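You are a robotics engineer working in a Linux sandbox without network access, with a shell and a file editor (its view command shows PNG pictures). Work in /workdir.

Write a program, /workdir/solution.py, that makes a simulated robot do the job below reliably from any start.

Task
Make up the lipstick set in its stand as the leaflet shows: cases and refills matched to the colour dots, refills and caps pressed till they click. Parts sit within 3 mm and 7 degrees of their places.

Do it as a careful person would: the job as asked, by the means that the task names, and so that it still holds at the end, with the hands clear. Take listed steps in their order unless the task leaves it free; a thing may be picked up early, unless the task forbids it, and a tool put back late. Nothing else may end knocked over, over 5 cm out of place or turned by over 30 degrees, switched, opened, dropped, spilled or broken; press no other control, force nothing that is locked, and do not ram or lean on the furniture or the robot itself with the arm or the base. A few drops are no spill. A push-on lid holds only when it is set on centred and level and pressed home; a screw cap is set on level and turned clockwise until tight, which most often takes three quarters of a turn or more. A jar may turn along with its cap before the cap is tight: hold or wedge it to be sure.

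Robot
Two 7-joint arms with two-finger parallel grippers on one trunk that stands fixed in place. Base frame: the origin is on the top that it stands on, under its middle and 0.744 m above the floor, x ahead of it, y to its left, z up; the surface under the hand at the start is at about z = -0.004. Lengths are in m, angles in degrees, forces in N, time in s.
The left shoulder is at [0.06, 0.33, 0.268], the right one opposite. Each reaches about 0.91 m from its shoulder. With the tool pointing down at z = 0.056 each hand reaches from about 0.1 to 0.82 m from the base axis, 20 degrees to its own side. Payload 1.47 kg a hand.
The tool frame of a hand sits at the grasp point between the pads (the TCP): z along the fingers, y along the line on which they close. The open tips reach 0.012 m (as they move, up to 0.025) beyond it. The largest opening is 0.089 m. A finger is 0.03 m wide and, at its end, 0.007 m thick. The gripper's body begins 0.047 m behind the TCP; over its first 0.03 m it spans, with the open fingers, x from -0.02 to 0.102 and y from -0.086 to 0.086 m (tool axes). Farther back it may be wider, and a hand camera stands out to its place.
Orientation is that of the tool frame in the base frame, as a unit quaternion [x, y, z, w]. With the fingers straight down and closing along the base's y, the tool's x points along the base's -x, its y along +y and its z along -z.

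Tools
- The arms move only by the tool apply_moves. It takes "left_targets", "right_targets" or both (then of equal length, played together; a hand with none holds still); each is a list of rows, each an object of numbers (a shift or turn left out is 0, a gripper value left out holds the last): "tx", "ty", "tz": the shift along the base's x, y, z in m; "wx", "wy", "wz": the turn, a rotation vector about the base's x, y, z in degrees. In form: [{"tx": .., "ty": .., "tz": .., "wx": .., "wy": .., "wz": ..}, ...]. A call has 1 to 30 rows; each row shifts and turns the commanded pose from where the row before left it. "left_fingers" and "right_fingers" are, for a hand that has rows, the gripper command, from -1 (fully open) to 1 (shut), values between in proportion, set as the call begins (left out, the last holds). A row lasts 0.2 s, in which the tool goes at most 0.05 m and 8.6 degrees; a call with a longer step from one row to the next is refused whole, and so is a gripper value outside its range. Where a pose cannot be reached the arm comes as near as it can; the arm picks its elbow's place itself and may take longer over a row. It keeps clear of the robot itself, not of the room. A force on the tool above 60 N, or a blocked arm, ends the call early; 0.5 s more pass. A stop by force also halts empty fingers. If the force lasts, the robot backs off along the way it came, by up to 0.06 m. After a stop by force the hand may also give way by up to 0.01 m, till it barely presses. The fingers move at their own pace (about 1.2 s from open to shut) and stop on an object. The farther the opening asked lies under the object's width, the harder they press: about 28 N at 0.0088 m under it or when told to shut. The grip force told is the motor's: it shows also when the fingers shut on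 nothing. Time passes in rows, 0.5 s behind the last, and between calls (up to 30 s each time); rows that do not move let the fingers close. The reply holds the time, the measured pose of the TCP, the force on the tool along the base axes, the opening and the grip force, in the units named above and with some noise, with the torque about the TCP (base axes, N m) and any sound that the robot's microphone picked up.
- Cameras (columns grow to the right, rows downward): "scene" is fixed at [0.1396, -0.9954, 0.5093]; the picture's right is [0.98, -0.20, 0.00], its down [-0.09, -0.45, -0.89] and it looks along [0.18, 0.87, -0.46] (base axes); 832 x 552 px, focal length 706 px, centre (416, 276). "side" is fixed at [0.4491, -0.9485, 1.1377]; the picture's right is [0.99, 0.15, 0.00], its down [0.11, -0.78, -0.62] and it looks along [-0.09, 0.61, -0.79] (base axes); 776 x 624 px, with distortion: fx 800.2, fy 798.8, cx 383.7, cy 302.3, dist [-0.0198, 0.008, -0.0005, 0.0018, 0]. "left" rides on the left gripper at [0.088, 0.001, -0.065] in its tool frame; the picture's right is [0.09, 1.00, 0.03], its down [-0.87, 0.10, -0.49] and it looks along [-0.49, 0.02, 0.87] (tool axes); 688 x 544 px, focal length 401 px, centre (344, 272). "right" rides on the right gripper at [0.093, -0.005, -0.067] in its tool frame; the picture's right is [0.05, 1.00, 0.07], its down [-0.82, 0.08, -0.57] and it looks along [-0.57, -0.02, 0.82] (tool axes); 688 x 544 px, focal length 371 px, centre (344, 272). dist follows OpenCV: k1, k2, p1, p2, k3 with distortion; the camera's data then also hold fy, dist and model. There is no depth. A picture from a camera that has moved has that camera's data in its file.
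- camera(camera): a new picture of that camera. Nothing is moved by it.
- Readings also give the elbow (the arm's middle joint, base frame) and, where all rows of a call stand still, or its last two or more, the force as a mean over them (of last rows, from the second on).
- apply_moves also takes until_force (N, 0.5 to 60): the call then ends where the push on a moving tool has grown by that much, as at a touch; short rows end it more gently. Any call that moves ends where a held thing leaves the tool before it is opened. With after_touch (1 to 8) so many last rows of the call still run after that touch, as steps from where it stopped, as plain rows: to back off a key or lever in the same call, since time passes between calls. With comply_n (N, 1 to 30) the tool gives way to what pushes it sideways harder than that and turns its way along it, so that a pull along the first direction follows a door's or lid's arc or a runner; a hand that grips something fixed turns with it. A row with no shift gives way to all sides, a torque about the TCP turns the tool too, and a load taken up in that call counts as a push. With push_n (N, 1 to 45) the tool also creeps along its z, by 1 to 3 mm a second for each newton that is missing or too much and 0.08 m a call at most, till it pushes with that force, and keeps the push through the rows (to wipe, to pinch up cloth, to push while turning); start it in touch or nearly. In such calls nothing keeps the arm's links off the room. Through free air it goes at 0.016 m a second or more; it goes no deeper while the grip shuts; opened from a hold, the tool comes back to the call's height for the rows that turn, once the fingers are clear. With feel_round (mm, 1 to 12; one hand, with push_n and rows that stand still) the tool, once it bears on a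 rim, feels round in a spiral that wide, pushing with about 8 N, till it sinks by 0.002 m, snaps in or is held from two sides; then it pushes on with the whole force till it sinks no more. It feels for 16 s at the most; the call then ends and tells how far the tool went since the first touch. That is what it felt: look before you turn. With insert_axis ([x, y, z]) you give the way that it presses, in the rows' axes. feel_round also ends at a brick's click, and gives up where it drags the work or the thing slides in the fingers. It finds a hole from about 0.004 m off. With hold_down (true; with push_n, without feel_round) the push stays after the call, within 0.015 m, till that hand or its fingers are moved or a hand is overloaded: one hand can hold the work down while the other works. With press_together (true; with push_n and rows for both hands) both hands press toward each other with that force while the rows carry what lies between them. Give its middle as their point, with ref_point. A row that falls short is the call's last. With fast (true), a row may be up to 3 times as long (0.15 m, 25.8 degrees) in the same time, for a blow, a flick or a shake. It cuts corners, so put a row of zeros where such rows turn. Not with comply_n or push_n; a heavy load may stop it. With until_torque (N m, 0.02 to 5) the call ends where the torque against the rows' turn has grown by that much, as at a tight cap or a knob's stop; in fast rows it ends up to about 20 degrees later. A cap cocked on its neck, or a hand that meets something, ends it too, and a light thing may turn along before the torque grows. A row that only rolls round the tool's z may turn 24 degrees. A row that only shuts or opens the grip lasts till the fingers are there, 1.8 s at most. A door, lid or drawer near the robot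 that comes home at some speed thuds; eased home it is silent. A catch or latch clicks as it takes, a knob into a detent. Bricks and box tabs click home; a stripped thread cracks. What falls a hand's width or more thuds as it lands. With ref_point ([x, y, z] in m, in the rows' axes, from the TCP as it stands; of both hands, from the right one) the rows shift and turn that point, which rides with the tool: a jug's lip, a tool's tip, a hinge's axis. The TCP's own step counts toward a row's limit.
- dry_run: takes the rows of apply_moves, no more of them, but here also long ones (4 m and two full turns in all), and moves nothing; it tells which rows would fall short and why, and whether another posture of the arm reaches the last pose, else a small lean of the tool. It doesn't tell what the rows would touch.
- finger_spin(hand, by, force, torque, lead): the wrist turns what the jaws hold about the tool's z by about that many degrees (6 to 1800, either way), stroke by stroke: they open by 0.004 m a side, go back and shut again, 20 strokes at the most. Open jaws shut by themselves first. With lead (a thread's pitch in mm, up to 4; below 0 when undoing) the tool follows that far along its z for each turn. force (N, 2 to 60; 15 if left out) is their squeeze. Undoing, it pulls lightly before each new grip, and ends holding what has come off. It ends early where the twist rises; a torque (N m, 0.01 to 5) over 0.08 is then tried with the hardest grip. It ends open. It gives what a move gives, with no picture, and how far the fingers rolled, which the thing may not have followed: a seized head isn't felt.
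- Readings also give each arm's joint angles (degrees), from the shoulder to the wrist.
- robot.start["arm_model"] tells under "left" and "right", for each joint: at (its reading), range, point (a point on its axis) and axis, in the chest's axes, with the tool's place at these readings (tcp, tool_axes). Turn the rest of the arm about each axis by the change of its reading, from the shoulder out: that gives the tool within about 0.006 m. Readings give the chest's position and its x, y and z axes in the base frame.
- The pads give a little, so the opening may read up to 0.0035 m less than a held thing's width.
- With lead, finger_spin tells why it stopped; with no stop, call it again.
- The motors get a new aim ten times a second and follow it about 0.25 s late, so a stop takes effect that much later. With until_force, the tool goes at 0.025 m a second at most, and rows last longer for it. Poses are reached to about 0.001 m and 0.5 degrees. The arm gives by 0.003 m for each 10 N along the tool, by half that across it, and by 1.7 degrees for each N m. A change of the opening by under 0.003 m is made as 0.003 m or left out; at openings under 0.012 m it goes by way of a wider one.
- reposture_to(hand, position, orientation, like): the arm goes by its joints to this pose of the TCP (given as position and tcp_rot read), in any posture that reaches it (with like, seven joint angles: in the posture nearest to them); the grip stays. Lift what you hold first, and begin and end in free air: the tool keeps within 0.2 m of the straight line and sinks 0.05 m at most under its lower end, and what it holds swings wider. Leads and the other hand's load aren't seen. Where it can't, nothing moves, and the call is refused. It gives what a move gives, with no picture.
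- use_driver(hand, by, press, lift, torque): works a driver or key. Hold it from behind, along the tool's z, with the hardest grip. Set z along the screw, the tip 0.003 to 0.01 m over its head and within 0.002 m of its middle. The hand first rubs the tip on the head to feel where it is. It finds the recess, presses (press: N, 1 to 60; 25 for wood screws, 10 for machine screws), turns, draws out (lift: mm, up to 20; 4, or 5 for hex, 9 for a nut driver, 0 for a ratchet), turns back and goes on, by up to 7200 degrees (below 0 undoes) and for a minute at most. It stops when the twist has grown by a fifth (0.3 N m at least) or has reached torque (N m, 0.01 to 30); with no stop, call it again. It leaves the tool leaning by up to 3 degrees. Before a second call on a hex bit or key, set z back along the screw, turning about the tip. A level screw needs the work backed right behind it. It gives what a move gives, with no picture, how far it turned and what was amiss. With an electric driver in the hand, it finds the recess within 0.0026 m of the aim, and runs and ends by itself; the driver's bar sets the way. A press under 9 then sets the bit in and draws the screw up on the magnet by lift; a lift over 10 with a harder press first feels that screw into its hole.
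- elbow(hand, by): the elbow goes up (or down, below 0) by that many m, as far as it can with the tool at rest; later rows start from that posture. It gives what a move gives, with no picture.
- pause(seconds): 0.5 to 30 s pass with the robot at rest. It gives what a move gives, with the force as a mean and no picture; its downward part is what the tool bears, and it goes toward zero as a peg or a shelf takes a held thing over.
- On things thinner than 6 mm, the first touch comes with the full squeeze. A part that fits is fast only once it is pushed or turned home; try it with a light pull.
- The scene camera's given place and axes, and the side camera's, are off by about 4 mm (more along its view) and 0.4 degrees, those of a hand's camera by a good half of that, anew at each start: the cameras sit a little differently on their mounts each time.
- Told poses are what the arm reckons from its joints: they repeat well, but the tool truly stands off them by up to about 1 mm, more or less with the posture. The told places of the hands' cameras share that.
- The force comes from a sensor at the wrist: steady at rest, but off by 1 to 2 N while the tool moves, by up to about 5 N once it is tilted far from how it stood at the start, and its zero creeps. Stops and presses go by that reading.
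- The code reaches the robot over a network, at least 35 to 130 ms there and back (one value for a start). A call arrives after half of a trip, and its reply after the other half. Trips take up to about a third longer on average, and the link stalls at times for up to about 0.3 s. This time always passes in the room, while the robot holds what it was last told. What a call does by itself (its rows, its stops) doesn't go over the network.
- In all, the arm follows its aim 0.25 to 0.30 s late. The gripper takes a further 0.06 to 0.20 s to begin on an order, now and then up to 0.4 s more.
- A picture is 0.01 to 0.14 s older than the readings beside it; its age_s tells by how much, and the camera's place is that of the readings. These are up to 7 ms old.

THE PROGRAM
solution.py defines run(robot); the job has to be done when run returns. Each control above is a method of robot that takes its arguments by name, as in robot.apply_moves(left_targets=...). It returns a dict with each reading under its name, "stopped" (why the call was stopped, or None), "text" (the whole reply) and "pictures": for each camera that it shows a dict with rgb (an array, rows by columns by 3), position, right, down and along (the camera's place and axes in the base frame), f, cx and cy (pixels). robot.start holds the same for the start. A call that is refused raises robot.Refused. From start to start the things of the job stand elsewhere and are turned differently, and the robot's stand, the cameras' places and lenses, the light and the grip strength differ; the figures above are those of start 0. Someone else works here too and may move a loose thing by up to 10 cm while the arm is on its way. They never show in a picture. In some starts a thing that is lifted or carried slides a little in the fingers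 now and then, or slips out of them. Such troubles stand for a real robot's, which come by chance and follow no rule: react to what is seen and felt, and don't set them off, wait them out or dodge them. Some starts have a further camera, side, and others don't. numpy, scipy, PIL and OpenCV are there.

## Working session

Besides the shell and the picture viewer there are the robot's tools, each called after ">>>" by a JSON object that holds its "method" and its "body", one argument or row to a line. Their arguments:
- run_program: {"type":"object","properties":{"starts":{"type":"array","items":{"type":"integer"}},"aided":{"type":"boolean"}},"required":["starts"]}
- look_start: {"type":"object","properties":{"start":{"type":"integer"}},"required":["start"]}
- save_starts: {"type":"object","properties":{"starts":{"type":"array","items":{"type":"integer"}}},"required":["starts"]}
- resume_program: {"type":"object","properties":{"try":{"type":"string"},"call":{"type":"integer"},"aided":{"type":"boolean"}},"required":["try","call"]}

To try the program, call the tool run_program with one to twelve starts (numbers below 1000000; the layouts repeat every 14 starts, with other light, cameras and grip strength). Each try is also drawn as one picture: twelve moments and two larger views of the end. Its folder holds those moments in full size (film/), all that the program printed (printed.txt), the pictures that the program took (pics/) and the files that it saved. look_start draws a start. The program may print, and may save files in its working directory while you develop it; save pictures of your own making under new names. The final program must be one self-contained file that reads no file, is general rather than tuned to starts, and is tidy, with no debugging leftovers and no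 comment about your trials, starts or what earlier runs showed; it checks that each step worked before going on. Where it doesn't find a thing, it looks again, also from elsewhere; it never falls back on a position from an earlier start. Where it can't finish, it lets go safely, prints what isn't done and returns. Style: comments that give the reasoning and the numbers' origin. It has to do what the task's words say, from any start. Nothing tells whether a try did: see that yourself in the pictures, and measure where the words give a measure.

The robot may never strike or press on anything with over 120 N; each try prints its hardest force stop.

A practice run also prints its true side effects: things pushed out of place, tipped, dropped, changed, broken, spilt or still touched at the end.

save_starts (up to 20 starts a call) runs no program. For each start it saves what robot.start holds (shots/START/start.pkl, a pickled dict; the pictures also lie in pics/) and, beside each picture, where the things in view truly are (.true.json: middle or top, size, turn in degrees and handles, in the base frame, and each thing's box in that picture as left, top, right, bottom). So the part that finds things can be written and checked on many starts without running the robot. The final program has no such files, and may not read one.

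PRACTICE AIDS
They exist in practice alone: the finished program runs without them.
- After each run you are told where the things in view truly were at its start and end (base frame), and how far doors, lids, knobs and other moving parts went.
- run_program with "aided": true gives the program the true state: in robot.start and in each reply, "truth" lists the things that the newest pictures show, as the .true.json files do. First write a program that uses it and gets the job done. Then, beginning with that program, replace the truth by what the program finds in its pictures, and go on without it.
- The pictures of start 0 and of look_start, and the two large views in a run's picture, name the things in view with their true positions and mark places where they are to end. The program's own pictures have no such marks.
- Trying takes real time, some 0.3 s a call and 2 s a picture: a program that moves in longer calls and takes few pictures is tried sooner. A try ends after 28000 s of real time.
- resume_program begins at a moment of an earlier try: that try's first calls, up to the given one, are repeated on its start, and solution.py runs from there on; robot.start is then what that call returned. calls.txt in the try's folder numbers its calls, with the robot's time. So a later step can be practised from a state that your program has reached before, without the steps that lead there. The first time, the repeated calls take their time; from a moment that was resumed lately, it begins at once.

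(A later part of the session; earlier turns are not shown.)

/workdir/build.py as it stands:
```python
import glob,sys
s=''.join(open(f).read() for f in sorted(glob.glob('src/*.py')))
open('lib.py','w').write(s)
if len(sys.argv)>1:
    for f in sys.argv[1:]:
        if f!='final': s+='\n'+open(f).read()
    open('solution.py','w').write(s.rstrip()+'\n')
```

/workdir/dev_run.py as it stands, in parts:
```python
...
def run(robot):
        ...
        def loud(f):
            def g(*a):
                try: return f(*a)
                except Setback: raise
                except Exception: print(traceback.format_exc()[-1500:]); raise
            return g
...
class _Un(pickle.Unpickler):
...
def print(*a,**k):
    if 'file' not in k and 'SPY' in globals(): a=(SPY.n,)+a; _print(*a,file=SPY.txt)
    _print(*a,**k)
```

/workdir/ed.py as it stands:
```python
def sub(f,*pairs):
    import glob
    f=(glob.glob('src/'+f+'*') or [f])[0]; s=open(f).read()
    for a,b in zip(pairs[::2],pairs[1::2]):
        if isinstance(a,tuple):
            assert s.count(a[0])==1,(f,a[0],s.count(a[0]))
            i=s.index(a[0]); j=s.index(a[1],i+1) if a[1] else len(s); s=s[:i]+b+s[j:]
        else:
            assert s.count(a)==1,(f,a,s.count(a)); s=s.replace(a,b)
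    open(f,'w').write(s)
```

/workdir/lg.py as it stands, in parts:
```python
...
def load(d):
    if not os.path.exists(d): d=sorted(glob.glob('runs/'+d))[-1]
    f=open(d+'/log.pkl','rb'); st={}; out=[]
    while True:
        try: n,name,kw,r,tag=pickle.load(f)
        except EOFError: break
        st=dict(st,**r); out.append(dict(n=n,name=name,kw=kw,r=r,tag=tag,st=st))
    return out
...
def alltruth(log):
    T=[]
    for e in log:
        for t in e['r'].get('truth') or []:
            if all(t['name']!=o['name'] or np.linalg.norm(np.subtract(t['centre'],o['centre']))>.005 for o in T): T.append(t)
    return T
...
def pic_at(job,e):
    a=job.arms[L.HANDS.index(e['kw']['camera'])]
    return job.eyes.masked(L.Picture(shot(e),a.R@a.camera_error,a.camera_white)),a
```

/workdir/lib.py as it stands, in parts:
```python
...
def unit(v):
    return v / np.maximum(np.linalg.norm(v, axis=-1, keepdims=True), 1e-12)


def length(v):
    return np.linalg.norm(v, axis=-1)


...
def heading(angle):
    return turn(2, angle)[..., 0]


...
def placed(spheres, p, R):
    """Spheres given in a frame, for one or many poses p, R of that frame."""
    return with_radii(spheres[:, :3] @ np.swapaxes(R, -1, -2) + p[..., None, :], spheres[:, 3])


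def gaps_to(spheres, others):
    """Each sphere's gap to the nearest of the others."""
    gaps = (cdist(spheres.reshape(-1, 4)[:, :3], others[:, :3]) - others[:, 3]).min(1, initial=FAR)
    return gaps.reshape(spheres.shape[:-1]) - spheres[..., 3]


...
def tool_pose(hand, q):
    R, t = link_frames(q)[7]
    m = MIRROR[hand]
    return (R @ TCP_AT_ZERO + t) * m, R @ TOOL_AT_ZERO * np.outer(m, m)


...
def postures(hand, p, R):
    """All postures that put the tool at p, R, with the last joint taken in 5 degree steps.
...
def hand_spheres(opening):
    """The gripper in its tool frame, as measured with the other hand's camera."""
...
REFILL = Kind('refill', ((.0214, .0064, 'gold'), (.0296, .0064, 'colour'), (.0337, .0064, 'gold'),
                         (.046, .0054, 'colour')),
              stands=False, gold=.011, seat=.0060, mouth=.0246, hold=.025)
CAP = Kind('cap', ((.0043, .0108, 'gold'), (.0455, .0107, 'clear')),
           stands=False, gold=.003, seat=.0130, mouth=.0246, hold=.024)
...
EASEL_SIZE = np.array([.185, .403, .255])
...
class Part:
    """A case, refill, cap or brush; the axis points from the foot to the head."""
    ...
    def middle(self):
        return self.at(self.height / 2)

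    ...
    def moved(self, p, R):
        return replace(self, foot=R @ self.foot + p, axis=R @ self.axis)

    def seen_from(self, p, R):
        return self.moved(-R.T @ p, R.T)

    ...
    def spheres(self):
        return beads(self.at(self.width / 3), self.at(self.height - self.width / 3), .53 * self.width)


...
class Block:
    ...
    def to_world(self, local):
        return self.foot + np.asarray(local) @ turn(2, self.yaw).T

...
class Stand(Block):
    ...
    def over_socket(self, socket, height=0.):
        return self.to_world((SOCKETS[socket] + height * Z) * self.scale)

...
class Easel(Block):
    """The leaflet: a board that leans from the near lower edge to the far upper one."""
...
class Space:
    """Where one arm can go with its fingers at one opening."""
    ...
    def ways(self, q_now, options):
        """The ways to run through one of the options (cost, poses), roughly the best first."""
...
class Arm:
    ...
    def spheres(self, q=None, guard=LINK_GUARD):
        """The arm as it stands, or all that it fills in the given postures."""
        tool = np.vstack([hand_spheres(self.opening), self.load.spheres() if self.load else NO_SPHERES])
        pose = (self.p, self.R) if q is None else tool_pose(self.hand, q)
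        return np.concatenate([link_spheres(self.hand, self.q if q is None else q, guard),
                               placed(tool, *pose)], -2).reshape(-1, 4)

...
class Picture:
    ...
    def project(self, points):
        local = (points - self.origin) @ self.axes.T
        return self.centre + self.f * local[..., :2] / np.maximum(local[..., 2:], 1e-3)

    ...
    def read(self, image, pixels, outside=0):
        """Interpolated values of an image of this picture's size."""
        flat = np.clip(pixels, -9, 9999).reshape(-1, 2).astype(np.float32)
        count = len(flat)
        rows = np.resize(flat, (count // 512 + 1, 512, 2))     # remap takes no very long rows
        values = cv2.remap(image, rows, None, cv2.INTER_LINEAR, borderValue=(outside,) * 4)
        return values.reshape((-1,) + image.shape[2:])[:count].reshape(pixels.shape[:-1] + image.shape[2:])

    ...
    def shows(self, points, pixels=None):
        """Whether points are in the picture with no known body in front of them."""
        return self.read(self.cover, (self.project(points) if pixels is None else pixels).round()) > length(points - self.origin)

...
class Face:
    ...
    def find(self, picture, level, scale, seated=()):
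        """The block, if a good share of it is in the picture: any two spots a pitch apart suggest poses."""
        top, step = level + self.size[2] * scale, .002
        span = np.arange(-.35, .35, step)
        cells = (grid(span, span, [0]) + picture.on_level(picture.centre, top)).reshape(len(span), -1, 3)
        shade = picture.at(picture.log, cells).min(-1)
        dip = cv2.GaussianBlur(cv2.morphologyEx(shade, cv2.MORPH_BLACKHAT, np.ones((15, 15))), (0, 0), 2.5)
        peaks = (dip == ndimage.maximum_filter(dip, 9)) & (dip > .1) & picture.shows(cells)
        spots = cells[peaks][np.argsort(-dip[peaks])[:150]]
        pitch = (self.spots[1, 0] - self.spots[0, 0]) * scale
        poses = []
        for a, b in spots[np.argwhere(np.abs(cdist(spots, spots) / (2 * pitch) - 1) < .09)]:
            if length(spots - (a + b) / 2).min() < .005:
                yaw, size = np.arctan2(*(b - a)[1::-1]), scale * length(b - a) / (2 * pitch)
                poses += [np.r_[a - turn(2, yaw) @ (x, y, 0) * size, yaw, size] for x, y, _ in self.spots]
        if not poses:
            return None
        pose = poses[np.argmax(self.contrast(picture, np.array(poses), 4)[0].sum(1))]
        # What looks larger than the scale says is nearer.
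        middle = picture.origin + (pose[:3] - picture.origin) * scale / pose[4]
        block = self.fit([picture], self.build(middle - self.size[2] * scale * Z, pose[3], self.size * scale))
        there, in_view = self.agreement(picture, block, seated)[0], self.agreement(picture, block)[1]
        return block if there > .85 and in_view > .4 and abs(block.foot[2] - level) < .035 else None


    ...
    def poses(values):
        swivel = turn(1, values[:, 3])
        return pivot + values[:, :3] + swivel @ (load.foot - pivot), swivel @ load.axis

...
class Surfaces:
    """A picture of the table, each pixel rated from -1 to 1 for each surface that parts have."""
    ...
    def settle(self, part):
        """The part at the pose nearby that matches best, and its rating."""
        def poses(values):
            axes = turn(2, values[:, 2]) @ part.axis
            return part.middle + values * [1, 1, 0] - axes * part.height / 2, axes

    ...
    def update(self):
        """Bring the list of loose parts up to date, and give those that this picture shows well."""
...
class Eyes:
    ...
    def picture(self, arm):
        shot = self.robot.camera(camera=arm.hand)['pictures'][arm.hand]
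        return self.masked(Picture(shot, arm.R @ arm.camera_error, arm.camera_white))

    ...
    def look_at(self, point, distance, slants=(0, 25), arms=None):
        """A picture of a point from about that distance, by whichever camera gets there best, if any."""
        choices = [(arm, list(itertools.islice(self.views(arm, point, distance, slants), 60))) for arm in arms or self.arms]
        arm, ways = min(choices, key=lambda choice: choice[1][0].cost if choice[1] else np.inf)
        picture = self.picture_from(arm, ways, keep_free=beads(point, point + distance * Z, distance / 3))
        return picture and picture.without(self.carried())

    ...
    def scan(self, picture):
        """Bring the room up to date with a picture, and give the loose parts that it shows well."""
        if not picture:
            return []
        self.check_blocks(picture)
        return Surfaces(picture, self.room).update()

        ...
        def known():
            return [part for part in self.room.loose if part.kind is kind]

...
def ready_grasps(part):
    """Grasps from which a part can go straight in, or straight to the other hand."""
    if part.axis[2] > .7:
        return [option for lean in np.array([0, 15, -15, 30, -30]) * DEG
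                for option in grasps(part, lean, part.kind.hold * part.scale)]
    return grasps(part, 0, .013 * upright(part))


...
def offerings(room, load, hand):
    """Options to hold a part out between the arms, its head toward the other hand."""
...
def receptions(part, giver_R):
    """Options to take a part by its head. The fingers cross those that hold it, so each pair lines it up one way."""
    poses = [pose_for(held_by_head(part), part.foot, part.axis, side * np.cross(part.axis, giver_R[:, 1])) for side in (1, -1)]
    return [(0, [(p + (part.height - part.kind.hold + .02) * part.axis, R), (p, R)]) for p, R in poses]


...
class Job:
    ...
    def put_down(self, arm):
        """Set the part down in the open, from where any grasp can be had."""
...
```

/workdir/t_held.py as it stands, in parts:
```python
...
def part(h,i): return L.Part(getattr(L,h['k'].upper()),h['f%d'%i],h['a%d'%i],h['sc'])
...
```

View /workdir/o.png

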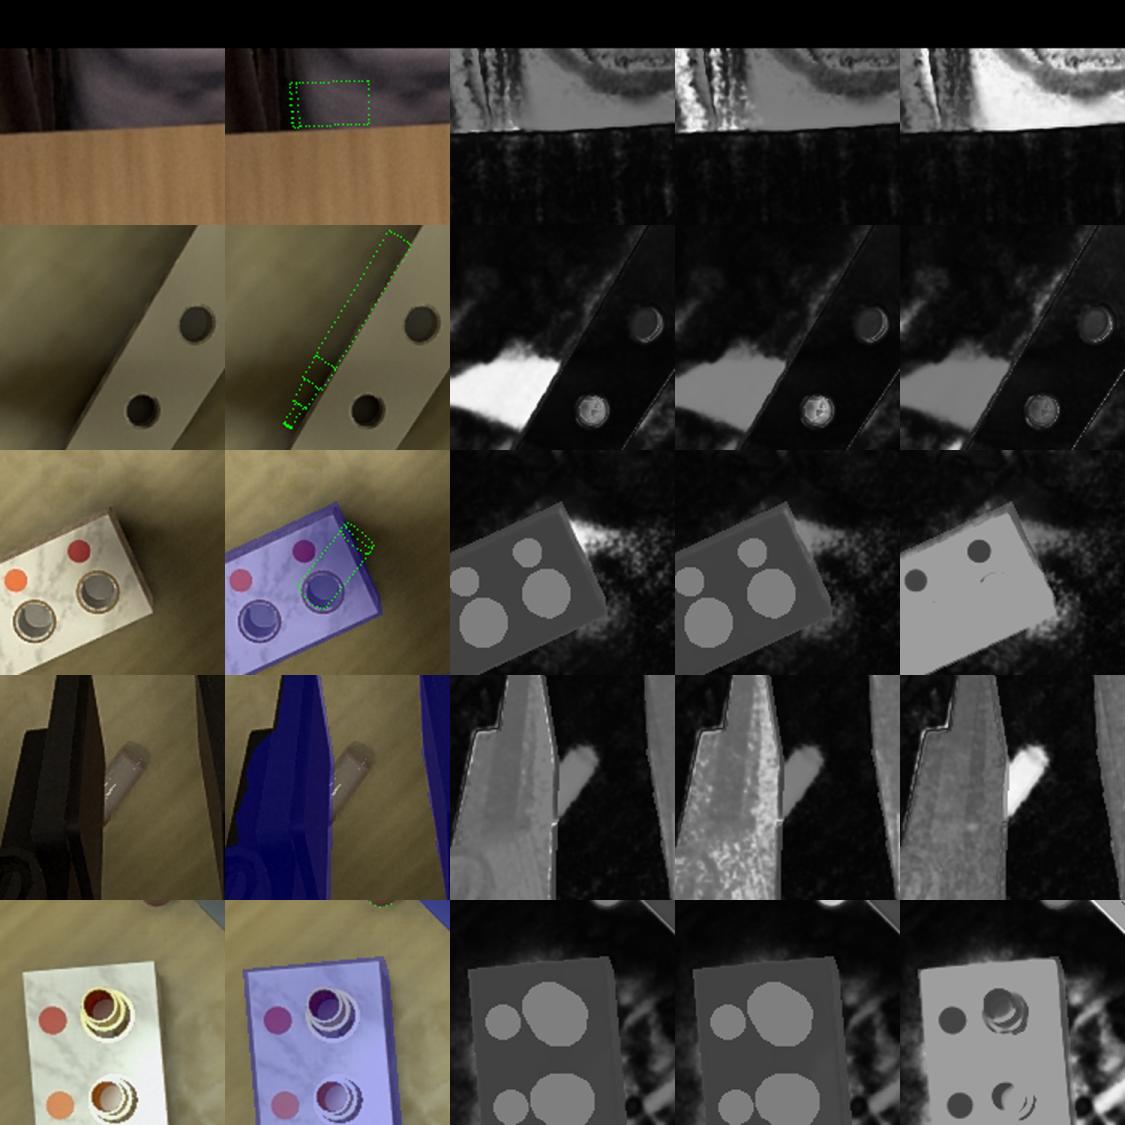

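```bash
cd /workdir && python - <<'E'
import ed
ed.sub('f2_',"np.minimum(ratings['clear'][picture.hidden], .5)","np.minimum(ratings['clear'][picture.hidden], .3)")
ed.sub('i_',"""        if self.strikes >= 3:
            self.put_down(arm)
""","""        if self.strikes >= 3:
            self.put_down(arm)
            self.eyes.scan(self.eyes.look_at(self.room.stand.over_socket(socket), .28, (25, 40)))
""")
E
python build.py dev_log.py dev_run.py && python -c "import ast;ast.parse(open('solution.py').read())" && python -m pyflakes lib.py 2>&1 | head; cat > t_dry.py <<'E'
from lg import *
from lg import _Un
import time
from lib import *
for run in sys.argv[1:]:
    log=load(run); s=[x for x in log if x['name']=='state'][0]
    job=_Un(io.BytesIO(s['kw']['job'])).load(); room=job.room; room.caution=0
    e=room.easel
    if abs(e.size[0]/EASEL_SIZE[0]-1.08)>.001:
        near=e.to_world([-e.size[0]/2,0,0]); size=EASEL_SIZE*1.08; room.easel=Easel(near+heading(e.yaw)*size[0]/2,e.yaw,size)
    o=[]; t0=time.time()
    for P in room.loose:
        r=[]
        for g in (ready_grasps,makeshift_grasps):
            for a in job.arms:
                for play in (.016,.008):
                    w=next(Space(room,a.hand,P.width+play,without=[P.foot]).ways(a.q,g(P)),None)
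                    if w: r.append(f"{a.hand[0]}{'' if g is ready_grasps else '*'}{'' if play>.01 else 't'}{w.cost:.1f}"); break
            if r: break
        if g is not ready_grasps: o.append(P.kind.name[:3]+str(P.middle.round(2)[:2])+':'+(','.join(r) or 'NONE'))
    for kind in (REFILL,CAP):
      for g in job.arms:
        P=Part(kind,np.array([.3,0,.01]),X,room.scale); p,R=ready_grasps(P)[0][1][-1]; g.load=P.seen_from(p,R); t=g.other; op=P.width+.02
        g.readings[g.hand+'_grip_width']=P.width
        def rec(q):
            p,R=tool_pose(g.hand,q); return Space(room,t.hand,op,g.spheres(q)[:-len(g.load.spheres())]).ways(t.q,receptions(g.load.moved(p,R),R))
        f=placed(hand_spheres(op),*receptions(g.load,np.eye(3))[0][1][-1]); gap=gaps_to(f[f[:,3]<.008],hand_spheres(g.opening)).min()
        t1=time.time(); ways=Space(room,g.hand,g.opening,load=g.load).ways(g.q,offerings(room,g.load,g.hand))
        i,w=next(((i,w) for i,w in enumerate(itertools.islice(ways,0,240,3)) if next(rec(w.postures[0]),None)),(None,None))
        o.append(f"[{gap*1000:.1f} {i} {w and g.load.moved(*w.poses[0]).foot.round(2)} {time.time()-t1:.0f}s]"); g.load=None
    print(run,' '.join(o))
E
python t_dry.py 036_start6 036_start7 036_start9 036_start10 036_start11 036_start12
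```

```text
python3.13: No module named pyflakes
036_start6 cap[ 0.09 -0.02]:l*2.1,r*1.9 [10.5 0 [ 0.4  -0.16  0.11] 0s] [10.5 0 [ 0.4  -0.16  0.11] 0s] [10.0 0 [ 0.4  -0.16  0.11] 1s] [10.0 0 [ 0.4  -0.16  0.11] 0s]
036_start7 ref[ 0.38 -0.33]:l*3.2,r*3.3 ref[ 0.17 -0.28]:l*2.0,r*2.4 [10.0 0 [0.4  0.19 0.11] 0s] [10.0 0 [0.4  0.19 0.11] 0s] [9.4 0 [0.4  0.19 0.11] 0s] [9.4 0 [0.4  0.19 0.11] 0s]
036_start9 bru[ 0.12 -0.09]:NONE [11.0 0 [0.3  0.19 0.11] 0s] [11.0 0 [0.3  0.19 0.11] 0s] [10.7 0 [0.3  0.19 0.11] 0s] [10.7 0 [0.25 0.19 0.11] 0s]
036_start10 cap[0.09 0.2 ]:l*3.1,r*2.0 [10.7 0 [0.4  0.12 0.1 ] 1s] [10.7 0 [0.4  0.12 0.1 ] 0s] [10.4 0 [0.4  0.12 0.1 ] 0s] [10.4 0 [0.4  0.12 0.1 ] 0s]
036_start11 cap[0.07 0.44]:l*2.3 [10.5 0 [ 0.35 -0.02  0.11] 1s] [10.5 0 [ 0.4  -0.02  0.11] 0s] [10.0 0 [ 0.35 -0.02  0.11] 0s] [10.0 0 [ 0.4  -0.02  0.11] 1s]
036_start12 [11.0 0 [0.25 0.05 0.1 ] 0s] [11.0 4 [ 0.2  -0.02  0.1 ] 1s] [10.7 0 [0.25 0.05 0.1 ] 0s] [10.7 1 [0.25 0.05 0.1 ] 1s]
```

```bash
cd /workdir && python - <<'E'
from lg import *
log=load('036_start9'); s=[x for x in log if x['name']=='state'][0]
print([l[:3] for l in s['kw']['loose'] if l[0]=='brush'],[ (t['name'],t['centre']) for t in alltruth(log) if 'brush' in t['name']])
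print([(l[0],l[1].round(3)) for l in s['kw']['loose'] if L.length(l[1]-[.12,-.09,0])<.12], s['kw']['blocks'])
E
```

```text
[('brush', array([ 0.1339, -0.1348,  0.0037]), array([-0.3247,  0.9458,  0.    ]))] [('lip brush', [0.132, -0.225, 0.052])]
[('refill', array([ 0.186, -0.044,  0.005])), ('brush', array([ 0.134, -0.135,  0.004]))] [(array([ 0.2265,  0.1659, -0.0021]), np.float64(-0.05235987755982989), array([0.825, 1.255, 0.   ])), (array([0.4612, 0.2684, 0.    ]), np.float64(0.19560860243727018), array([0.1671, 0.4176, 0.2303])), (array([ 0.154 ,  0.1186, -0.0021]), np.float64(-0.6857167368977225), array([0.2288, 0.0697, 0.0259])), (array([ 0.1083, -0.1424, -0.0021]), np.float64(-1.3070152595923001), array([0.2184, 0.0447, 0.016 ]))]
```

```bash
cd /workdir && python - <<'E'
from lg import *
from lg import _Un
log=load('036_start9'); s=[x for x in log if x['name']=='state'][0]; print(s['n'])
for e in [e for e in log if e['name']=='camera' and e['n']<200]:
    job=_Un(io.BytesIO(s['kw']['job'])).load(); job.arms[0].readings.update(e['st']); room=job.room
    pic,a=pic_at(job,e); F=[p for p in room.loose if p.kind is L.BRUSH][0]
    if not pic.shows(F.middle[None])[0]: continue
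    S=L.Surfaces(pic,room)
    T=L.Part(L.BRUSH,np.array([.132,-.225,.003]),L.Z,room.scale)
    print(e['n'],np.round(S.settle(F)[1:],2),np.round(S.settle(T)[1:],2),round(L.length(pic.origin-T.middle),2),round(L.unit(pic.origin-T.middle)[2],2))
E
```

```text
59
2 [0.36 1.   0.39] [0.53 0.93 0.47] 0.39 0.78
8 [0.12 0.58 0.11] [-0.06  0.   -0.04] 0.36 0.51
16 [0.35 1.   0.33] [-0.06  0.   -0.04] 0.36 0.51
18 [0.33 1.   0.37] [0.72 1.   0.63] 0.38 0.78
25 [0.08 1.   0.09] [0.52 0.82 0.43] 0.32 0.93
40 [0.13 0.71 0.08] [0.82 1.   0.79] 0.37 0.72
45 [0.11 1.   0.11] [0.88 1.   0.79] 0.28 0.94
49 [0.44 1.   0.59] [-0.01  0.03 -0.01] 0.3 0.9
51 [0.34 1.   0.48] [0.74 1.   0.94] 0.26 0.75
56 [0.32 1.   0.45] [0.6  1.   0.77] 0.26 0.75
59 [0.01 0.63 0.02] [0.73 1.   0.92] 0.26 0.75
63 [0.26 1.   0.29] [0.29 0.54 0.25] 0.38 0.77
65 [0.17 0.73 0.14] [0.87 1.   0.75] 0.33 0.89
85 [0.17 1.   0.2 ] [0.79 1.   0.69] 0.28 0.95
93 [0.48 1.   0.6 ] [0.58 1.   0.58] 0.34 0.78
98 [-0.05  0.46 -0.03] [-0.06  0.   -0.05] 0.43 0.62
119 [0.36 1.   0.45] [-0.06  0.   -0.06] 0.37 0.34
132 [0.3  1.   0.25] [-0.06  0.   -0.04] 0.54 0.55
164 [0.32 1.   0.27] [-0.06  0.   -0.04] 0.52 0.57
168 [0.17 1.   0.19] [0.73 1.   0.49] 0.31 0.98
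```

```bash
cd /workdir && ./ov 036_start9 250 | head -8; python - <<'E'
from lg import *
from lg import _Un
log=load('036_start9'); s=[x for x in log if x['name']=='state'][0]
job=_Un(io.BytesIO(s['kw']['job'])).load(); room=job.room; room.loose=[]
for e in [e for e in log if e['name']=='camera' and e['n']<100]:
    job.arms[0].readings.update(e['st'])
    pic,a=pic_at(job,e); L.Surfaces(pic,room).update()
    print(e['n'],[(id(p)%1000,p.middle.round(3).tolist()) for p in room.loose if p.kind is L.BRUSH],len(room.loose))
E
```

```text
[1-16] find_blocks [ 0.1561 0.121 -0.0021] -39.7 1.040 [[1.22, -0.13], [0.54, 0.56], [0.52, -0.26], [0.57, -0.79]] 4s
[17-49] gather case [[0.015, 0.517, 0.73, 0.14], [0.121, 0.613, 0.59, 0.42], [0.142, 0.485, 0.45, -0.49]] 56s
[50-59] gather brush [[0.119, -0.09, 0.0, 0.0]] 5s
[60-98] gather case [[0.017, 0.516, 0.74, 0.13], [0.143, 0.485, 0.45, -0.49], [0.122, 0.613, 0.59, 0.41]] 56s
[99-110] take case [0.1417 0.486 0.0188] left 1s
[124-124] sink True dz -0.2 0s
[127-143] gather case [[0.016, 0.516, 0.73, 0.14], [0.121, 0.613, 0.59, 0.41], [0.057, 0.253, 0.49, -0.17]] 19s
[144-160] take case [0.057 0.2533 0.0188] EXC 12s
2 [(448, [0.13, -0.227, 0.05])] 6
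6 [(448, [0.13, -0.227, 0.05])] 7
8 [(448, [0.13, -0.227, 0.05])] 7
14 [(448, [0.13, -0.227, 0.05])] 7
16 [(448, [0.13, -0.227, 0.05])] 7
18 [(448, [0.13, -0.23, 0.05])] 7
20 [(448, [0.13, -0.23, 0.05])] 7
23 [(448, [0.13, -0.23, 0.05])] 13
25 [(448, [0.135, -0.228, 0.05])] 13
30 [(448, [0.135, -0.228, 0.05])] 13
34 [(448, [0.135, -0.228, 0.05])] 13
37 [(448, [0.135, -0.228, 0.05])] 13
40 [(448, [0.132, -0.23, 0.05])] 13
43 [(448, [0.132, -0.23, 0.05])] 13
45 [(448, [0.132, -0.228, 0.05])] 13
47 [(448, [0.132, -0.228, 0.05])] 13
49 [(448, [0.132, -0.228, 0.05]), (880, [0.131, -0.112, 0.004])] 14
51 [(448, [0.131, -0.227, 0.05]), (880, [0.12, -0.099, 0.004])] 14
56 [(448, [0.131, -0.225, 0.05]), (880, [0.12, -0.092, 0.004])] 14
59 [(880, [0.12, -0.092, 0.004]), (448, [0.132, -0.228, 0.05])] 14
63 [(448, [0.132, -0.228, 0.05])] 13
65 [(448, [0.129, -0.226, 0.05])] 13
67 [(448, [0.129, -0.226, 0.05])] 13
69 [(448, [0.129, -0.226, 0.05])] 13
73 [(448, [0.129, -0.226, 0.05])] 13
75 [(448, [0.129, -0.226, 0.05])] 13
85 [(448, [0.129, -0.228, 0.05])] 13
90 [(448, [0.129, -0.228, 0.05])] 13
93 [(448, [0.132, -0.225, 0.05])] 13
96 [(448, [0.132, -0.225, 0.05])] 13
98 [(448, [0.132, -0.225, 0.05])] 13
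```

```bash
cd /workdir && python - <<'E'
import ed
ed.sub('b_',"""    @property
    def tint(self):""","""    @property
    def odd(self):
        \"\"\"Whether it rests otherwise than its kind is laid out.\"\"\"
        return round(self.axis[2]) != self.kind.stands

    @property
    def tint(self):""")
ed.sub('f2_',"trust = 1.15 if part in room.loose else 1 if round(part.axis[2]) == part.kind.stands else .78","trust = (1.15 if part in room.loose else 1) * (.78 if part.odd else 1)")
ed.sub('g_',"return [part for part in self.room.loose if part.kind is kind]","return sorted((part for part in self.room.loose if part.kind is kind), key=lambda part: part.odd)",
"""[part for part in known() if part not in checked and (
                len(known()) > count or kind""","""[part for part in known()[::-1] if part not in checked and (
                len(known()) > count or part.odd or kind""")
E
python build.py dev_log.py dev_run.py
```

```text
(no output)
```

>>> {"method": "run_program", "body": {
  "starts": [1,6,7,9,10,12],
  "aided": true
}}

```text
start 1: the program ran to its end; ended at 5 s after 2 calls; force stops 0; side effects: none; picture: runs/037_start1/film.png
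truly, at the start (base frame, m): lipstick case middle [0.362, 0.32, 0.011], turned 85.0 degrees; lipstick case middle [0.481, 0.532, 0.011], turned -65.0 degrees; lipstick case middle [0.35, 0.518, 0.011], turned 48.0 degrees; lipstick case middle [0.581, 0.405, 0.011], turned 74.0 degrees; lip brush middle [0.149, -0.156, 0.04], turned -34.0 degrees; lipstick refill middle [0.296, 0.007, -0.002], turned 101.0 degrees; clear lipstick cap middle [0.35, 0.011, 0.002], turned -32.0 degrees; lipstick refill middle [0.127, -0.218, -0.002], turned -140.0 degrees; clear lipstick cap middle [0.434, 0.388, 0.002], turned 145.0 degrees; lipstick refill middle [0.177, 0.118, -0.002], turned 88.0 degrees; clear lipstick cap middle [0.503, 0.361, 0.002], turned -90.0 degrees; lipstick refill middle [0.314, -0.191, -0.002], turned 68.0 degrees; clear lipstick cap middle [0.307, 0.433, 0.002], turned 25.0 degrees; lipstick stand middle [0.299, 0.166, 0.003], turned -114.0 degrees; lipstick leaflet middle [0.65, 0.112, 0.119], turned -107.0 degrees; refill holder middle [0.183, -0.082, -0.001], turned -115.0 degrees
truly, at the end (base frame, m): lipstick case middle [0.362, 0.32, 0.011], turned 85.0 degrees; lipstick case middle [0.481, 0.532, 0.011], turned -65.0 degrees; lipstick case middle [0.35, 0.518, 0.011], turned 48.0 degrees; lipstick case middle [0.581, 0.405, 0.011], turned 74.0 degrees; lip brush middle [0.149, -0.156, 0.04], turned -34.0 degrees; lipstick refill middle [0.296, 0.007, -0.002], turned 101.0 degrees; clear lipstick cap middle [0.35, 0.011, 0.002], turned -32.0 degrees; lipstick refill middle [0.127, -0.218, -0.002], turned -140.0 degrees; clear lipstick cap middle [0.434, 0.388, 0.002], turned 145.0 degrees; lipstick refill middle [0.177, 0.118, -0.002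], turned 88.0 degrees; clear lipstick cap middle [0.503, 0.361, 0.002], turned -90.0 degrees; lipstick refill middle [0.314, -0.191, -0.002], turned 68.0 degrees; clear lipstick cap middle [0.307, 0.433, 0.002], turned 25.0 degrees; refill holder middle [0.183, -0.082, -0.001], turned -115.0 degrees; lipstick stand middle [0.299, 0.166, 0.003], turned -114.0 degrees; lipstick leaflet middle [0.65, 0.112, 0.119], turned -107.0 degrees
2 Traceback (most recent call last):
  File "solution.py", line 2177, in g
    try: return f(*a)
                ~^^^^
  File "solution.py", line 2047, in persist
    for picture in self.eyes.find_blocks(WORK_AREA):
                   ~~~~~~~~~~~~~~~~~~~~~^^^^^^^^^^^
  File "solution.py", line 2144, in g
    r=f(self,*a,**k); return r
  File "solution.py", line 1444, in find_blocks
    for picture in self.survey(around):
                   ~~~~~~~~~~~^^^^^^^^
  File "solution.py", line 1424, in survey
    seen = ndimage.binary_erosion(picture.shows(picture.project(cells)), border_value=1)
                                  ~~~~~~~~~~~~~^^^^^^^^^^^^^^^^^^^^^^^^
  File "solution.py", line 868, in shows
    return self.read(self.cover, (self.project(points) if pixels is None else pixels).round()) > length(points - self.origin)
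                                  ~~~~~~~~~~~~^^^^^^^^
  File "solution.py", line 844, in project
    local = (points - self.origin) @ self.axes.T
             ~~~~~~~^~~~~~~~~~~~~
ValueError: operands could not be broadcast together with shapes (42,90,2) (3,) 

2 The job is given up: operands could not be broadcast together with shapes (42,90,2) (3,) .
2 Not done: case in place 1, case in place 2, case in place 3, case in place 4, refill in place 1, refill in place 2, refill in place 3, refill in place 4, cap in place 1, cap in place 2, cap in place 3, cap in place 4, brush in place 5.
2 end cpu 3 calls 2

start 6: the program ran to its end; ended at 5 s after 2 calls; force stops 0; side effects: none; picture: runs/037_start6/film.png
truly, at the start (base frame, m): lipstick case middle [0.388, 0.137, 0.02], turned -46.0 degrees; lipstick case middle [0.291, 0.216, 0.02], turned -19.0 degrees; lipstick case middle [0.358, 0.084, 0.02], turned 154.0 degrees; lipstick case middle [0.244, 0.067, 0.02], turned 153.0 degrees; lip brush middle [0.403, -0.514, 0.051], turned 25.0 degrees; lipstick refill middle [0.13, -0.136, 0.006], turned 11.0 degrees; clear lipstick cap middle [0.206, 0.159, 0.01], turned -90.0 degrees; lipstick refill middle [0.356, -0.291, 0.006], turned -117.0 degrees; clear lipstick cap middle [0.091, -0.018, 0.01], turned 10.0 degrees; lipstick refill middle [0.413, -0.252, 0.006], turned -49.0 degrees; clear lipstick cap middle [0.156, -0.051, 0.01], turned 62.0 degrees; lipstick refill middle [0.3, -0.477, 0.006], turned 142.0 degrees; lipstick stand middle [0.306, -0.087, 0.012], turned -117.0 degrees; lipstick leaflet middle [0.632, -0.081, 0.125], turned -88.0 degrees; refill holder middle [0.408, -0.429, 0.007], turned -94.0 degrees
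truly, at the end (base frame, m): lipstick case middle [0.388, 0.137, 0.02], turned -46.0 degrees; lipstick case middle [0.291, 0.216, 0.02], turned -19.0 degrees; lipstick case middle [0.358, 0.084, 0.02], turned 154.0 degrees; lipstick case middle [0.244, 0.067, 0.02], turned 153.0 degrees; lip brush middle [0.403, -0.514, 0.051], turned 25.0 degrees; lipstick refill middle [0.13, -0.136, 0.006], turned 11.0 degrees; clear lipstick cap middle [0.206, 0.159, 0.01], turned -90.0 degrees; lipstick refill middle [0.356, -0.291, 0.006], turned -117.0 degrees; clear lipstick cap middle [0.091, -0.018, 0.01], turned 10.0 degrees; lipstick refill middle [0.413, -0.252, 0.006], turned -49.0 degrees; clear lipstick cap middle [0.156, -0.051, 0.01], turned 62.0 degrees; lipstick refill middle [0.3, -0.477, 0.006], turned 142.0 degrees; clear lipstick cap middle [0.022, 0.103, 0.01], turned -173.0 degrees; lipstick stand middle [0.306, -0.087, 0.012], turned -117.0 degrees; lipstick leaflet middle [0.632, -0.081, 0.125], turned -88.0 degrees
2 Traceback (most recent call last):
  File "solution.py", line 2177, in g
    try: return f(*a)
                ~^^^^
  File "solution.py", line 2047, in persist
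    for picture in self.eyes.find_blocks(WORK_AREA):
                   ~~~~~~~~~~~~~~~~~~~~~^^^^^^^^^^^
  File "solution.py", line 2144, in g
    r=f(self,*a,**k); return r
  File "solution.py", line 1444, in find_blocks
    for picture in self.survey(around):
                   ~~~~~~~~~~~^^^^^^^^
  File "solution.py", line 1424, in survey
    seen = ndimage.binary_erosion(picture.shows(picture.project(cells)), border_value=1)
                                  ~~~~~~~~~~~~~^^^^^^^^^^^^^^^^^^^^^^^^
  File "solution.py", line 868, in shows
    return self.read(self.cover, (self.project(points) if pixels is None else pixels).round()) > length(points - self.origin)
                                  ~~~~~~~~~~~~^^^^^^^^
  File "solution.py", line 844, in project
    local = (points - self.origin) @ self.axes.T
             ~~~~~~~^~~~~~~~~~~~~
ValueError: operands could not be broadcast together with shapes (42,90,2) (3,) 

2 The job is given up: operands could not be broadcast together with shapes (42,90,2) (3,) .
2 Not done: case in place 1, case in place 2, case in place 3, case in place 4, refill in place 1, refill in place 2, refill in place 3, refill in place 4, cap in place 1, cap in place 2, cap in place 3, cap in place 4, brush in place 5.
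2 end cpu 4 calls 2

start 7: the program ran to its end; ended at 10 s after 2 calls; force stops 0; side effects: none; picture: runs/037_start7/film.png
truly, at the start (base frame, m): lipstick case middle [0.164, 0.028, 0.017], turned -121.0 degrees; lipstick case middle [0.292, 0.152, 0.017], turned -141.0 degrees; lipstick case middle [0.104, 0.168, 0.017], turned -174.0 degrees; lipstick case middle [0.124, -0.112, 0.017], turned -36.0 degrees; lip brush middle [0.296, -0.494, 0.047], turned -170.0 degrees; lipstick refill middle [0.126, -0.26, 0.003], turned -144.0 degrees; clear lipstick cap middle [0.338, -0.02, 0.007], turned -122.0 degrees; lipstick refill middle [0.175, -0.279, 0.003], turned 66.0 degrees; clear lipstick cap middle [0.339, 0.076, 0.007], turned -173.0 degrees; lipstick refill middle [0.471, -0.398, 0.003], turned 163.0 degrees; clear lipstick cap middle [0.061, 0.102, 0.007], turned -106.0 degrees; lipstick refill middle [0.377, -0.33, 0.003], turned 144.0 degrees; clear lipstick cap middle [0.259, 0.095, 0.007], turned 119.0 degrees; refill holder middle [0.304, -0.411, 0.004], turned -95.0 degrees; lipstick leaflet middle [0.518, -0.107, 0.121], turned -106.0 degrees; lipstick stand middle [0.285, -0.167, 0.009], turned -76.0 degrees
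truly, at the end (base frame, m): lipstick case middle [0.164, 0.028, 0.017], turned -121.0 degrees; lipstick case middle [0.292, 0.152, 0.017], turned -141.0 degrees; lipstick case middle [0.104, 0.168, 0.017], turned -174.0 degrees; lipstick case middle [0.124, -0.112, 0.017], turned -36.0 degrees; lip brush middle [0.296, -0.494, 0.047], turned -170.0 degrees; lipstick refill middle [0.126, -0.26, 0.003], turned -144.0 degrees; clear lipstick cap middle [0.338, -0.02, 0.007], turned -122.0 degrees; lipstick refill middle [0.175, -0.279, 0.003], turned 66.0 degrees; clear lipstick cap middle [0.339, 0.076, 0.007], turned -173.0 degrees; lipstick refill middle [0.471, -0.398, 0.003], turned 163.0 degrees; clear lipstick cap middle [0.061, 0.102, 0.007], turned -106.0 degrees; lipstick refill middle [0.377, -0.33, 0.003], turned 144.0 degrees; clear lipstick cap middle [0.259, 0.095, 0.007], turned 119.0 degrees; lipstick stand middle [0.285, -0.167, 0.009], turned -76.0 degrees; lipstick leaflet middle [0.518, -0.107, 0.121], turned -106.0 degrees
2 Traceback (most recent call last):
  File "solution.py", line 2177, in g
    try: return f(*a)
                ~^^^^
  File "solution.py", line 2047, in persist
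    for picture in self.eyes.find_blocks(WORK_AREA):
                   ~~~~~~~~~~~~~~~~~~~~~^^^^^^^^^^^
  File "solution.py", line 2144, in g
    r=f(self,*a,**k); return r
  File "solution.py", line 1444, in find_blocks
    for picture in self.survey(around):
                   ~~~~~~~~~~~^^^^^^^^
  File "solution.py", line 1424, in survey
    seen = ndimage.binary_erosion(picture.shows(picture.project(cells)), border_value=1)
                                  ~~~~~~~~~~~~~^^^^^^^^^^^^^^^^^^^^^^^^
  File "solution.py", line 868, in shows
    return self.read(self.cover, (self.project(points) if pixels is None else pixels).round()) > length(points - self.origin)
                                  ~~~~~~~~~~~~^^^^^^^^
  File "solution.py", line 844, in project
    local = (points - self.origin) @ self.axes.T
             ~~~~~~~^~~~~~~~~~~~~
ValueError: operands could not be broadcast together with shapes (42,90,2) (3,) 

2 The job is given up: operands could not be broadcast together with shapes (42,90,2) (3,) .
2 Not done: case in place 1, case in place 2, case in place 3, case in place 4, refill in place 1, refill in place 2, refill in place 3, refill in place 4, cap in place 1, cap in place 2, cap in place 3, cap in place 4, brush in place 5.
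2 end cpu 4 calls 2

start 9: the program ran to its end; ended at 6 s after 2 calls; force stops 0; side effects: none; picture: runs/037_start9/film.png
truly, at the start (base frame, m): lipstick case middle [0.017, 0.516, 0.021], turned 158.0 degrees; lipstick case middle [0.122, 0.611, 0.021], turned -30.0 degrees; lipstick case middle [0.056, 0.254, 0.021], turned 55.0 degrees; lipstick case middle [0.142, 0.485, 0.021], turned -140.0 degrees; lip brush middle [0.132, -0.225, 0.052], turned -130.0 degrees; lipstick refill middle [0.35, 0.012, 0.006], turned 121.0 degrees; clear lipstick cap middle [0.267, -0.026, 0.011], turned 117.0 degrees; lipstick refill middle [0.372, -0.099, 0.006], turned -90.0 degrees; clear lipstick cap middle [0.07, 0.535, 0.011], turned 145.0 degrees; lipstick refill middle [0.307, -0.092, 0.006], turned 57.0 degrees; clear lipstick cap middle [0.23, 0.427, 0.011], turned -109.0 degrees; lipstick refill middle [0.183, -0.02, 0.006], turned 96.0 degrees; clear lipstick cap middle [0.182, 0.435, 0.011], turned 49.0 degrees
truly, at the end (base frame, m): lipstick case middle [0.017, 0.516, 0.021], turned 158.0 degrees; lipstick case middle [0.122, 0.611, 0.021], turned -30.0 degrees; lipstick case middle [0.056, 0.254, 0.021], turned 55.0 degrees; lipstick case middle [0.142, 0.485, 0.021], turned -140.0 degrees; lip brush middle [0.132, -0.225, 0.052], turned -130.0 degrees; lipstick refill middle [0.35, 0.012, 0.006], turned 121.0 degrees; clear lipstick cap middle [0.267, -0.026, 0.011], turned 117.0 degrees; lipstick refill middle [0.372, -0.099, 0.006], turned -90.0 degrees; clear lipstick cap middle [0.07, 0.535, 0.011], turned 145.0 degrees; lipstick refill middle [0.307, -0.092, 0.006], turned 57.0 degrees; clear lipstick cap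 middle [0.23, 0.427, 0.011], turned -109.0 degrees; lipstick refill middle [0.183, -0.02, 0.006], turned 96.0 degrees; clear lipstick cap middle [0.182, 0.435, 0.011], turned 49.0 degrees; lipstick stand middle [0.156, 0.121, 0.013], turned -40.0 degrees; refill holder middle [0.109, -0.141, 0.008], turned -75.0 degrees; lipstick leaflet middle [0.47, 0.273, 0.127], turned -79.0 degrees
2 Traceback (most recent call last):
  File "solution.py", line 2177, in g
    try: return f(*a)
                ~^^^^
  File "solution.py", line 2047, in persist
    for picture in self.eyes.find_blocks(WORK_AREA):
                   ~~~~~~~~~~~~~~~~~~~~~^^^^^^^^^^^
  File "solution.py", line 2144, in g
    r=f(self,*a,**k); return r
  File "solution.py", line 1444, in find_blocks
    for picture in self.survey(around):
                   ~~~~~~~~~~~^^^^^^^^
  File "solution.py", line 1424, in survey
    seen = ndimage.binary_erosion(picture.shows(picture.project(cells)), border_value=1)
                                  ~~~~~~~~~~~~~^^^^^^^^^^^^^^^^^^^^^^^^
  File "solution.py", line 868, in shows
    return self.read(self.cover, (self.project(points) if pixels is None else pixels).round()) > length(points - self.origin)
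                                  ~~~~~~~~~~~~^^^^^^^^
  File "solution.py", line 844, in project
    local = (points - self.origin) @ self.axes.T
             ~~~~~~~^~~~~~~~~~~~~
ValueError: operands could not be broadcast together with shapes (42,90,2) (3,) 

2 The job is given up: operands could not be broadcast together with shapes (42,90,2) (3,) .
2 Not done: case in place 1, case in place 2, case in place 3, case in place 4, refill in place 1, refill in place 2, refill in place 3, refill in place 4, cap in place 1, cap in place 2, cap in place 3, cap in place 4, brush in place 5.
2 end cpu 4 calls 2

start 10: the program ran to its end; ended at 6 s after 2 calls; force stops 0; side effects: none; picture: runs/037_start10/film.png
truly, at the start (base frame, m): lipstick case middle [0.143, 0.009, 0.014], turned -179.0 degrees; lipstick case middle [0.222, 0.009, 0.014], turned 38.0 degrees; lipstick case middle [0.337, 0.243, 0.014], turned 125.0 degrees; lipstick case middle [0.189, -0.035, 0.014], turned -5.0 degrees; lip brush middle [0.234, -0.536, 0.046], turned 33.0 degrees; lipstick refill middle [0.115, -0.187, 0.0], turned -41.0 degrees; clear lipstick cap middle [0.092, 0.195, 0.005], turned 3.0 degrees; clear lipstick cap middle [0.267, 0.193, 0.005], turned 99.0 degrees; lipstick refill middle [0.43, -0.018, 0.0], turned -114.0 degrees; clear lipstick cap middle [0.33, 0.032, 0.005], turned 107.0 degrees; clear lipstick cap middle [0.21, 0.068, 0.005], turned 28.0 degrees; lipstick leaflet middle [0.588, -0.204, 0.121], turned -101.0 degrees; lipstick stand middle [0.31, -0.193, 0.007], turned -110.0 degrees; refill holder middle [0.268, -0.457, 0.002], turned -113.0 degrees
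truly, at the end (base frame, m): lipstick case middle [0.143, 0.009, 0.014], turned -179.0 degrees; lipstick case middle [0.222, 0.009, 0.014], turned 38.0 degrees; lipstick case middle [0.337, 0.243, 0.014], turned 125.0 degrees; lipstick case middle [0.189, -0.035, 0.014], turned -5.0 degrees; lip brush middle [0.234, -0.536, 0.046], turned 33.0 degrees; lipstick refill middle [0.115, -0.187, 0.0], turned -41.0 degrees; clear lipstick cap middle [0.092, 0.195, 0.005], turned 3.0 degrees; lipstick refill middle [0.116, -0.258, 0.0], turned 96.0 degrees; clear lipstick cap middle [0.267, 0.193, 0.005], turned 99.0 degrees; lipstick refill middle [0.43, -0.018, 0.0], turned -114.0 degrees; clear lipstick cap middle [0.33, 0.032, 0.005], turned 107.0 degrees; lipstick refill middle [0.185, -0.32, 0.0], turned 140.0 degrees; clear lipstick cap middle [0.21, 0.068, 0.005], turned 28.0 degrees; lipstick stand middle [0.31, -0.193, 0.007], turned -110.0 degrees; lipstick leaflet middle [0.588, -0.204, 0.121], turned -101.0 degrees
2 Traceback (most recent call last):
  File "solution.py", line 2177, in g
    try: return f(*a)
                ~^^^^
  File "solution.py", line 2047, in persist
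    for picture in self.eyes.find_blocks(WORK_AREA):
                   ~~~~~~~~~~~~~~~~~~~~~^^^^^^^^^^^
  File "solution.py", line 2144, in g
    r=f(self,*a,**k); return r
  File "solution.py", line 1444, in find_blocks
    for picture in self.survey(around):
                   ~~~~~~~~~~~^^^^^^^^
  File "solution.py", line 1424, in survey
    seen = ndimage.binary_erosion(picture.shows(picture.project(cells)), border_value=1)
                                  ~~~~~~~~~~~~~^^^^^^^^^^^^^^^^^^^^^^^^
  File "solution.py", line 868, in shows
    return self.read(self.cover, (self.project(points) if pixels is None else pixels).round()) > length(points - self.origin)
                                  ~~~~~~~~~~~~^^^^^^^^
  File "solution.py", line 844, in project
    local = (points - self.origin) @ self.axes.T
             ~~~~~~~^~~~~~~~~~~~~
ValueError: operands could not be broadcast together with shapes (42,90,2) (3,) 

2 The job is given up: operands could not be broadcast together with shapes (42,90,2) (3,) .
2 Not done: case in place 1, case in place 2, case in place 3, case in place 4, refill in place 1, refill in place 2, refill in place 3, refill in place 4, cap in place 1, cap in place 2, cap in place 3, cap in place 4, brush in place 5.
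2 end cpu 4 calls 2

start 12: the program ran to its end; ended at 5 s after 2 calls; force stops 0; side effects: none; picture: runs/037_start12/film.png
truly, at the start (base frame, m): lipstick case middle [0.083, 0.136, 0.013], turned 26.0 degrees; lipstick case middle [0.143, 0.203, 0.013], turned 105.0 degrees; lipstick case middle [0.415, 0.202, 0.013], turned -117.0 degrees; lipstick case middle [0.31, 0.149, 0.013], turned 5.0 degrees; lip brush middle [0.32, -0.387, 0.045], turned 38.0 degrees; lipstick refill middle [0.1, -0.18, -0.001], turned 119.0 degrees; clear lipstick cap middle [0.339, -0.235, 0.003], turned -94.0 degrees; lipstick refill middle [0.18, -0.192, -0.001], turned -52.0 degrees; clear lipstick cap middle [0.263, 0.317, 0.003], turned 25.0 degrees; lipstick refill middle [0.164, -0.249, -0.001], turned 174.0 degrees; clear lipstick cap middle [0.212, 0.151, 0.003], turned 26.0 degrees; lipstick refill middle [0.428, -0.266, -0.001], turned 175.0 degrees; clear lipstick cap middle [0.26, 0.205, 0.003], turned 170.0 degrees; lipstick leaflet middle [0.602, -0.058, 0.119], turned -88.0 degrees; lipstick stand middle [0.333, -0.047, 0.005], turned -112.0 degrees; refill holder middle [0.287, -0.306, 0.0], turned -68.0 degrees
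truly, at the end (base frame, m): lipstick case middle [0.083, 0.136, 0.013], turned 26.0 degrees; lipstick case middle [0.143, 0.203, 0.013], turned 105.0 degrees; lipstick case middle [0.415, 0.202, 0.013], turned -117.0 degrees; lipstick case middle [0.31, 0.149, 0.013], turned 5.0 degrees; lip brush middle [0.32, -0.387, 0.045], turned 38.0 degrees; lipstick refill middle [0.1, -0.18, -0.001], turned 119.0 degrees; clear lipstick cap middle [0.339, -0.235, 0.003], turned -94.0 degrees; lipstick refill middle [0.18, -0.192, -0.001], turned -52.0 degrees; clear lipstick cap middle [0.263, 0.317, 0.003], turned 25.0 degrees; lipstick refill middle [0.164, -0.249, -0.001], turned 174.0 degrees; clear lipstick cap middle [0.212, 0.151, 0.003], turned 26.0 degrees; lipstick refill middle [0.428, -0.266, -0.001], turned 175.0 degrees; clear lipstick cap middle [0.26, 0.205, 0.003], turned 170.0 degrees; lipstick stand middle [0.333, -0.047, 0.005], turned -112.0 degrees; lipstick leaflet middle [0.602, -0.058, 0.119], turned -88.0 degrees; refill holder middle [0.287, -0.306, 0.0], turned -68.0 degrees
2 Traceback (most recent call last):
  File "solution.py", line 2177, in g
    try: return f(*a)
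                ~^^^^
  File "solution.py", line 2047, in persist
    for picture in self.eyes.find_blocks(WORK_AREA):
                   ~~~~~~~~~~~~~~~~~~~~~^^^^^^^^^^^
  File "solution.py", line 2144, in g
    r=f(self,*a,**k); return r
  File "solution.py", line 1444, in find_blocks
    for picture in self.survey(around):
                   ~~~~~~~~~~~^^^^^^^^
  File "solution.py", line 1424, in survey
    seen = ndimage.binary_erosion(picture.shows(picture.project(cells)), border_value=1)
                                  ~~~~~~~~~~~~~^^^^^^^^^^^^^^^^^^^^^^^^
  File "solution.py", line 868, in shows
    return self.read(self.cover, (self.project(points) if pixels is None else pixels).round()) > length(points - self.origin)
                                  ~~~~~~~~~~~~^^^^^^^^
  File "solution.py", line 844, in project
    local = (points - self.origin) @ self.axes.T
             ~~~~~~~^~~~~~~~~~~~~
ValueError: operands could not be broadcast together with shapes (42,90,2) (3,) 

2 The job is given up: operands could not be broadcast together with shapes (42,90,2) (3,) .
2 Not done: case in place 1, case in place 2, case in place 3, case in place 4, refill in place 1, refill in place 2, refill in place 3, refill in place 4, cap in place 1, cap in place 2, cap in place 3, cap in place 4, brush in place 5.
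2 end cpu 3 calls 2
```

```bash
cd /workdir && python - <<'E'
import ed
ed.sub('g_',"picture.shows(picture.project(cells))","picture.shows(cells)")
ed.sub('dev_run.py',"traceback.format_exc()[-1500:]","''.join(l for l in traceback.format_exc().splitlines(True) if '^^' not in l)[-500:]")
E
grep -n "shows(" src/*.py | grep -v "def shows" | sed -E 's/ +/ /g' | grep -o -E "^src/[a-z0-9_]*|shows\([^)]*\)" | paste -s -d' '; python build.py dev_log.py dev_run.py
python - <<'E'
import ast,builtins,symtable
src=open('/workdir/lib.py').read(); import lib
def walk(t):
    for s in t.get_symbols():
        if s.is_global() and s.is_referenced() and not hasattr(lib,s.get_name()) and not hasattr(builtins,s.get_name()): print('undefined',s.get_name(),t.get_name())
    for c in t.get_children(): walk(c)
walk(symtable.symtable(src,'lib','exec'))
E
```

```text
src/e_picture shows(points, pixels - step) shows(points, pixels + step) src/e_picture shows(inside) shows(outside) src/f1_stand shows(cells) src/f1_stand shows(blank) src/f1_stand shows(dots) src/f2_parts shows(points) src/f2_parts shows(points) src/f2_parts shows(halo) src/f2_parts shows(places) src/g_eyes shows(cells)
undefined a top
undefined b top
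undefined r top
undefined k top
undefined y top
undefined x top
undefined m top
```

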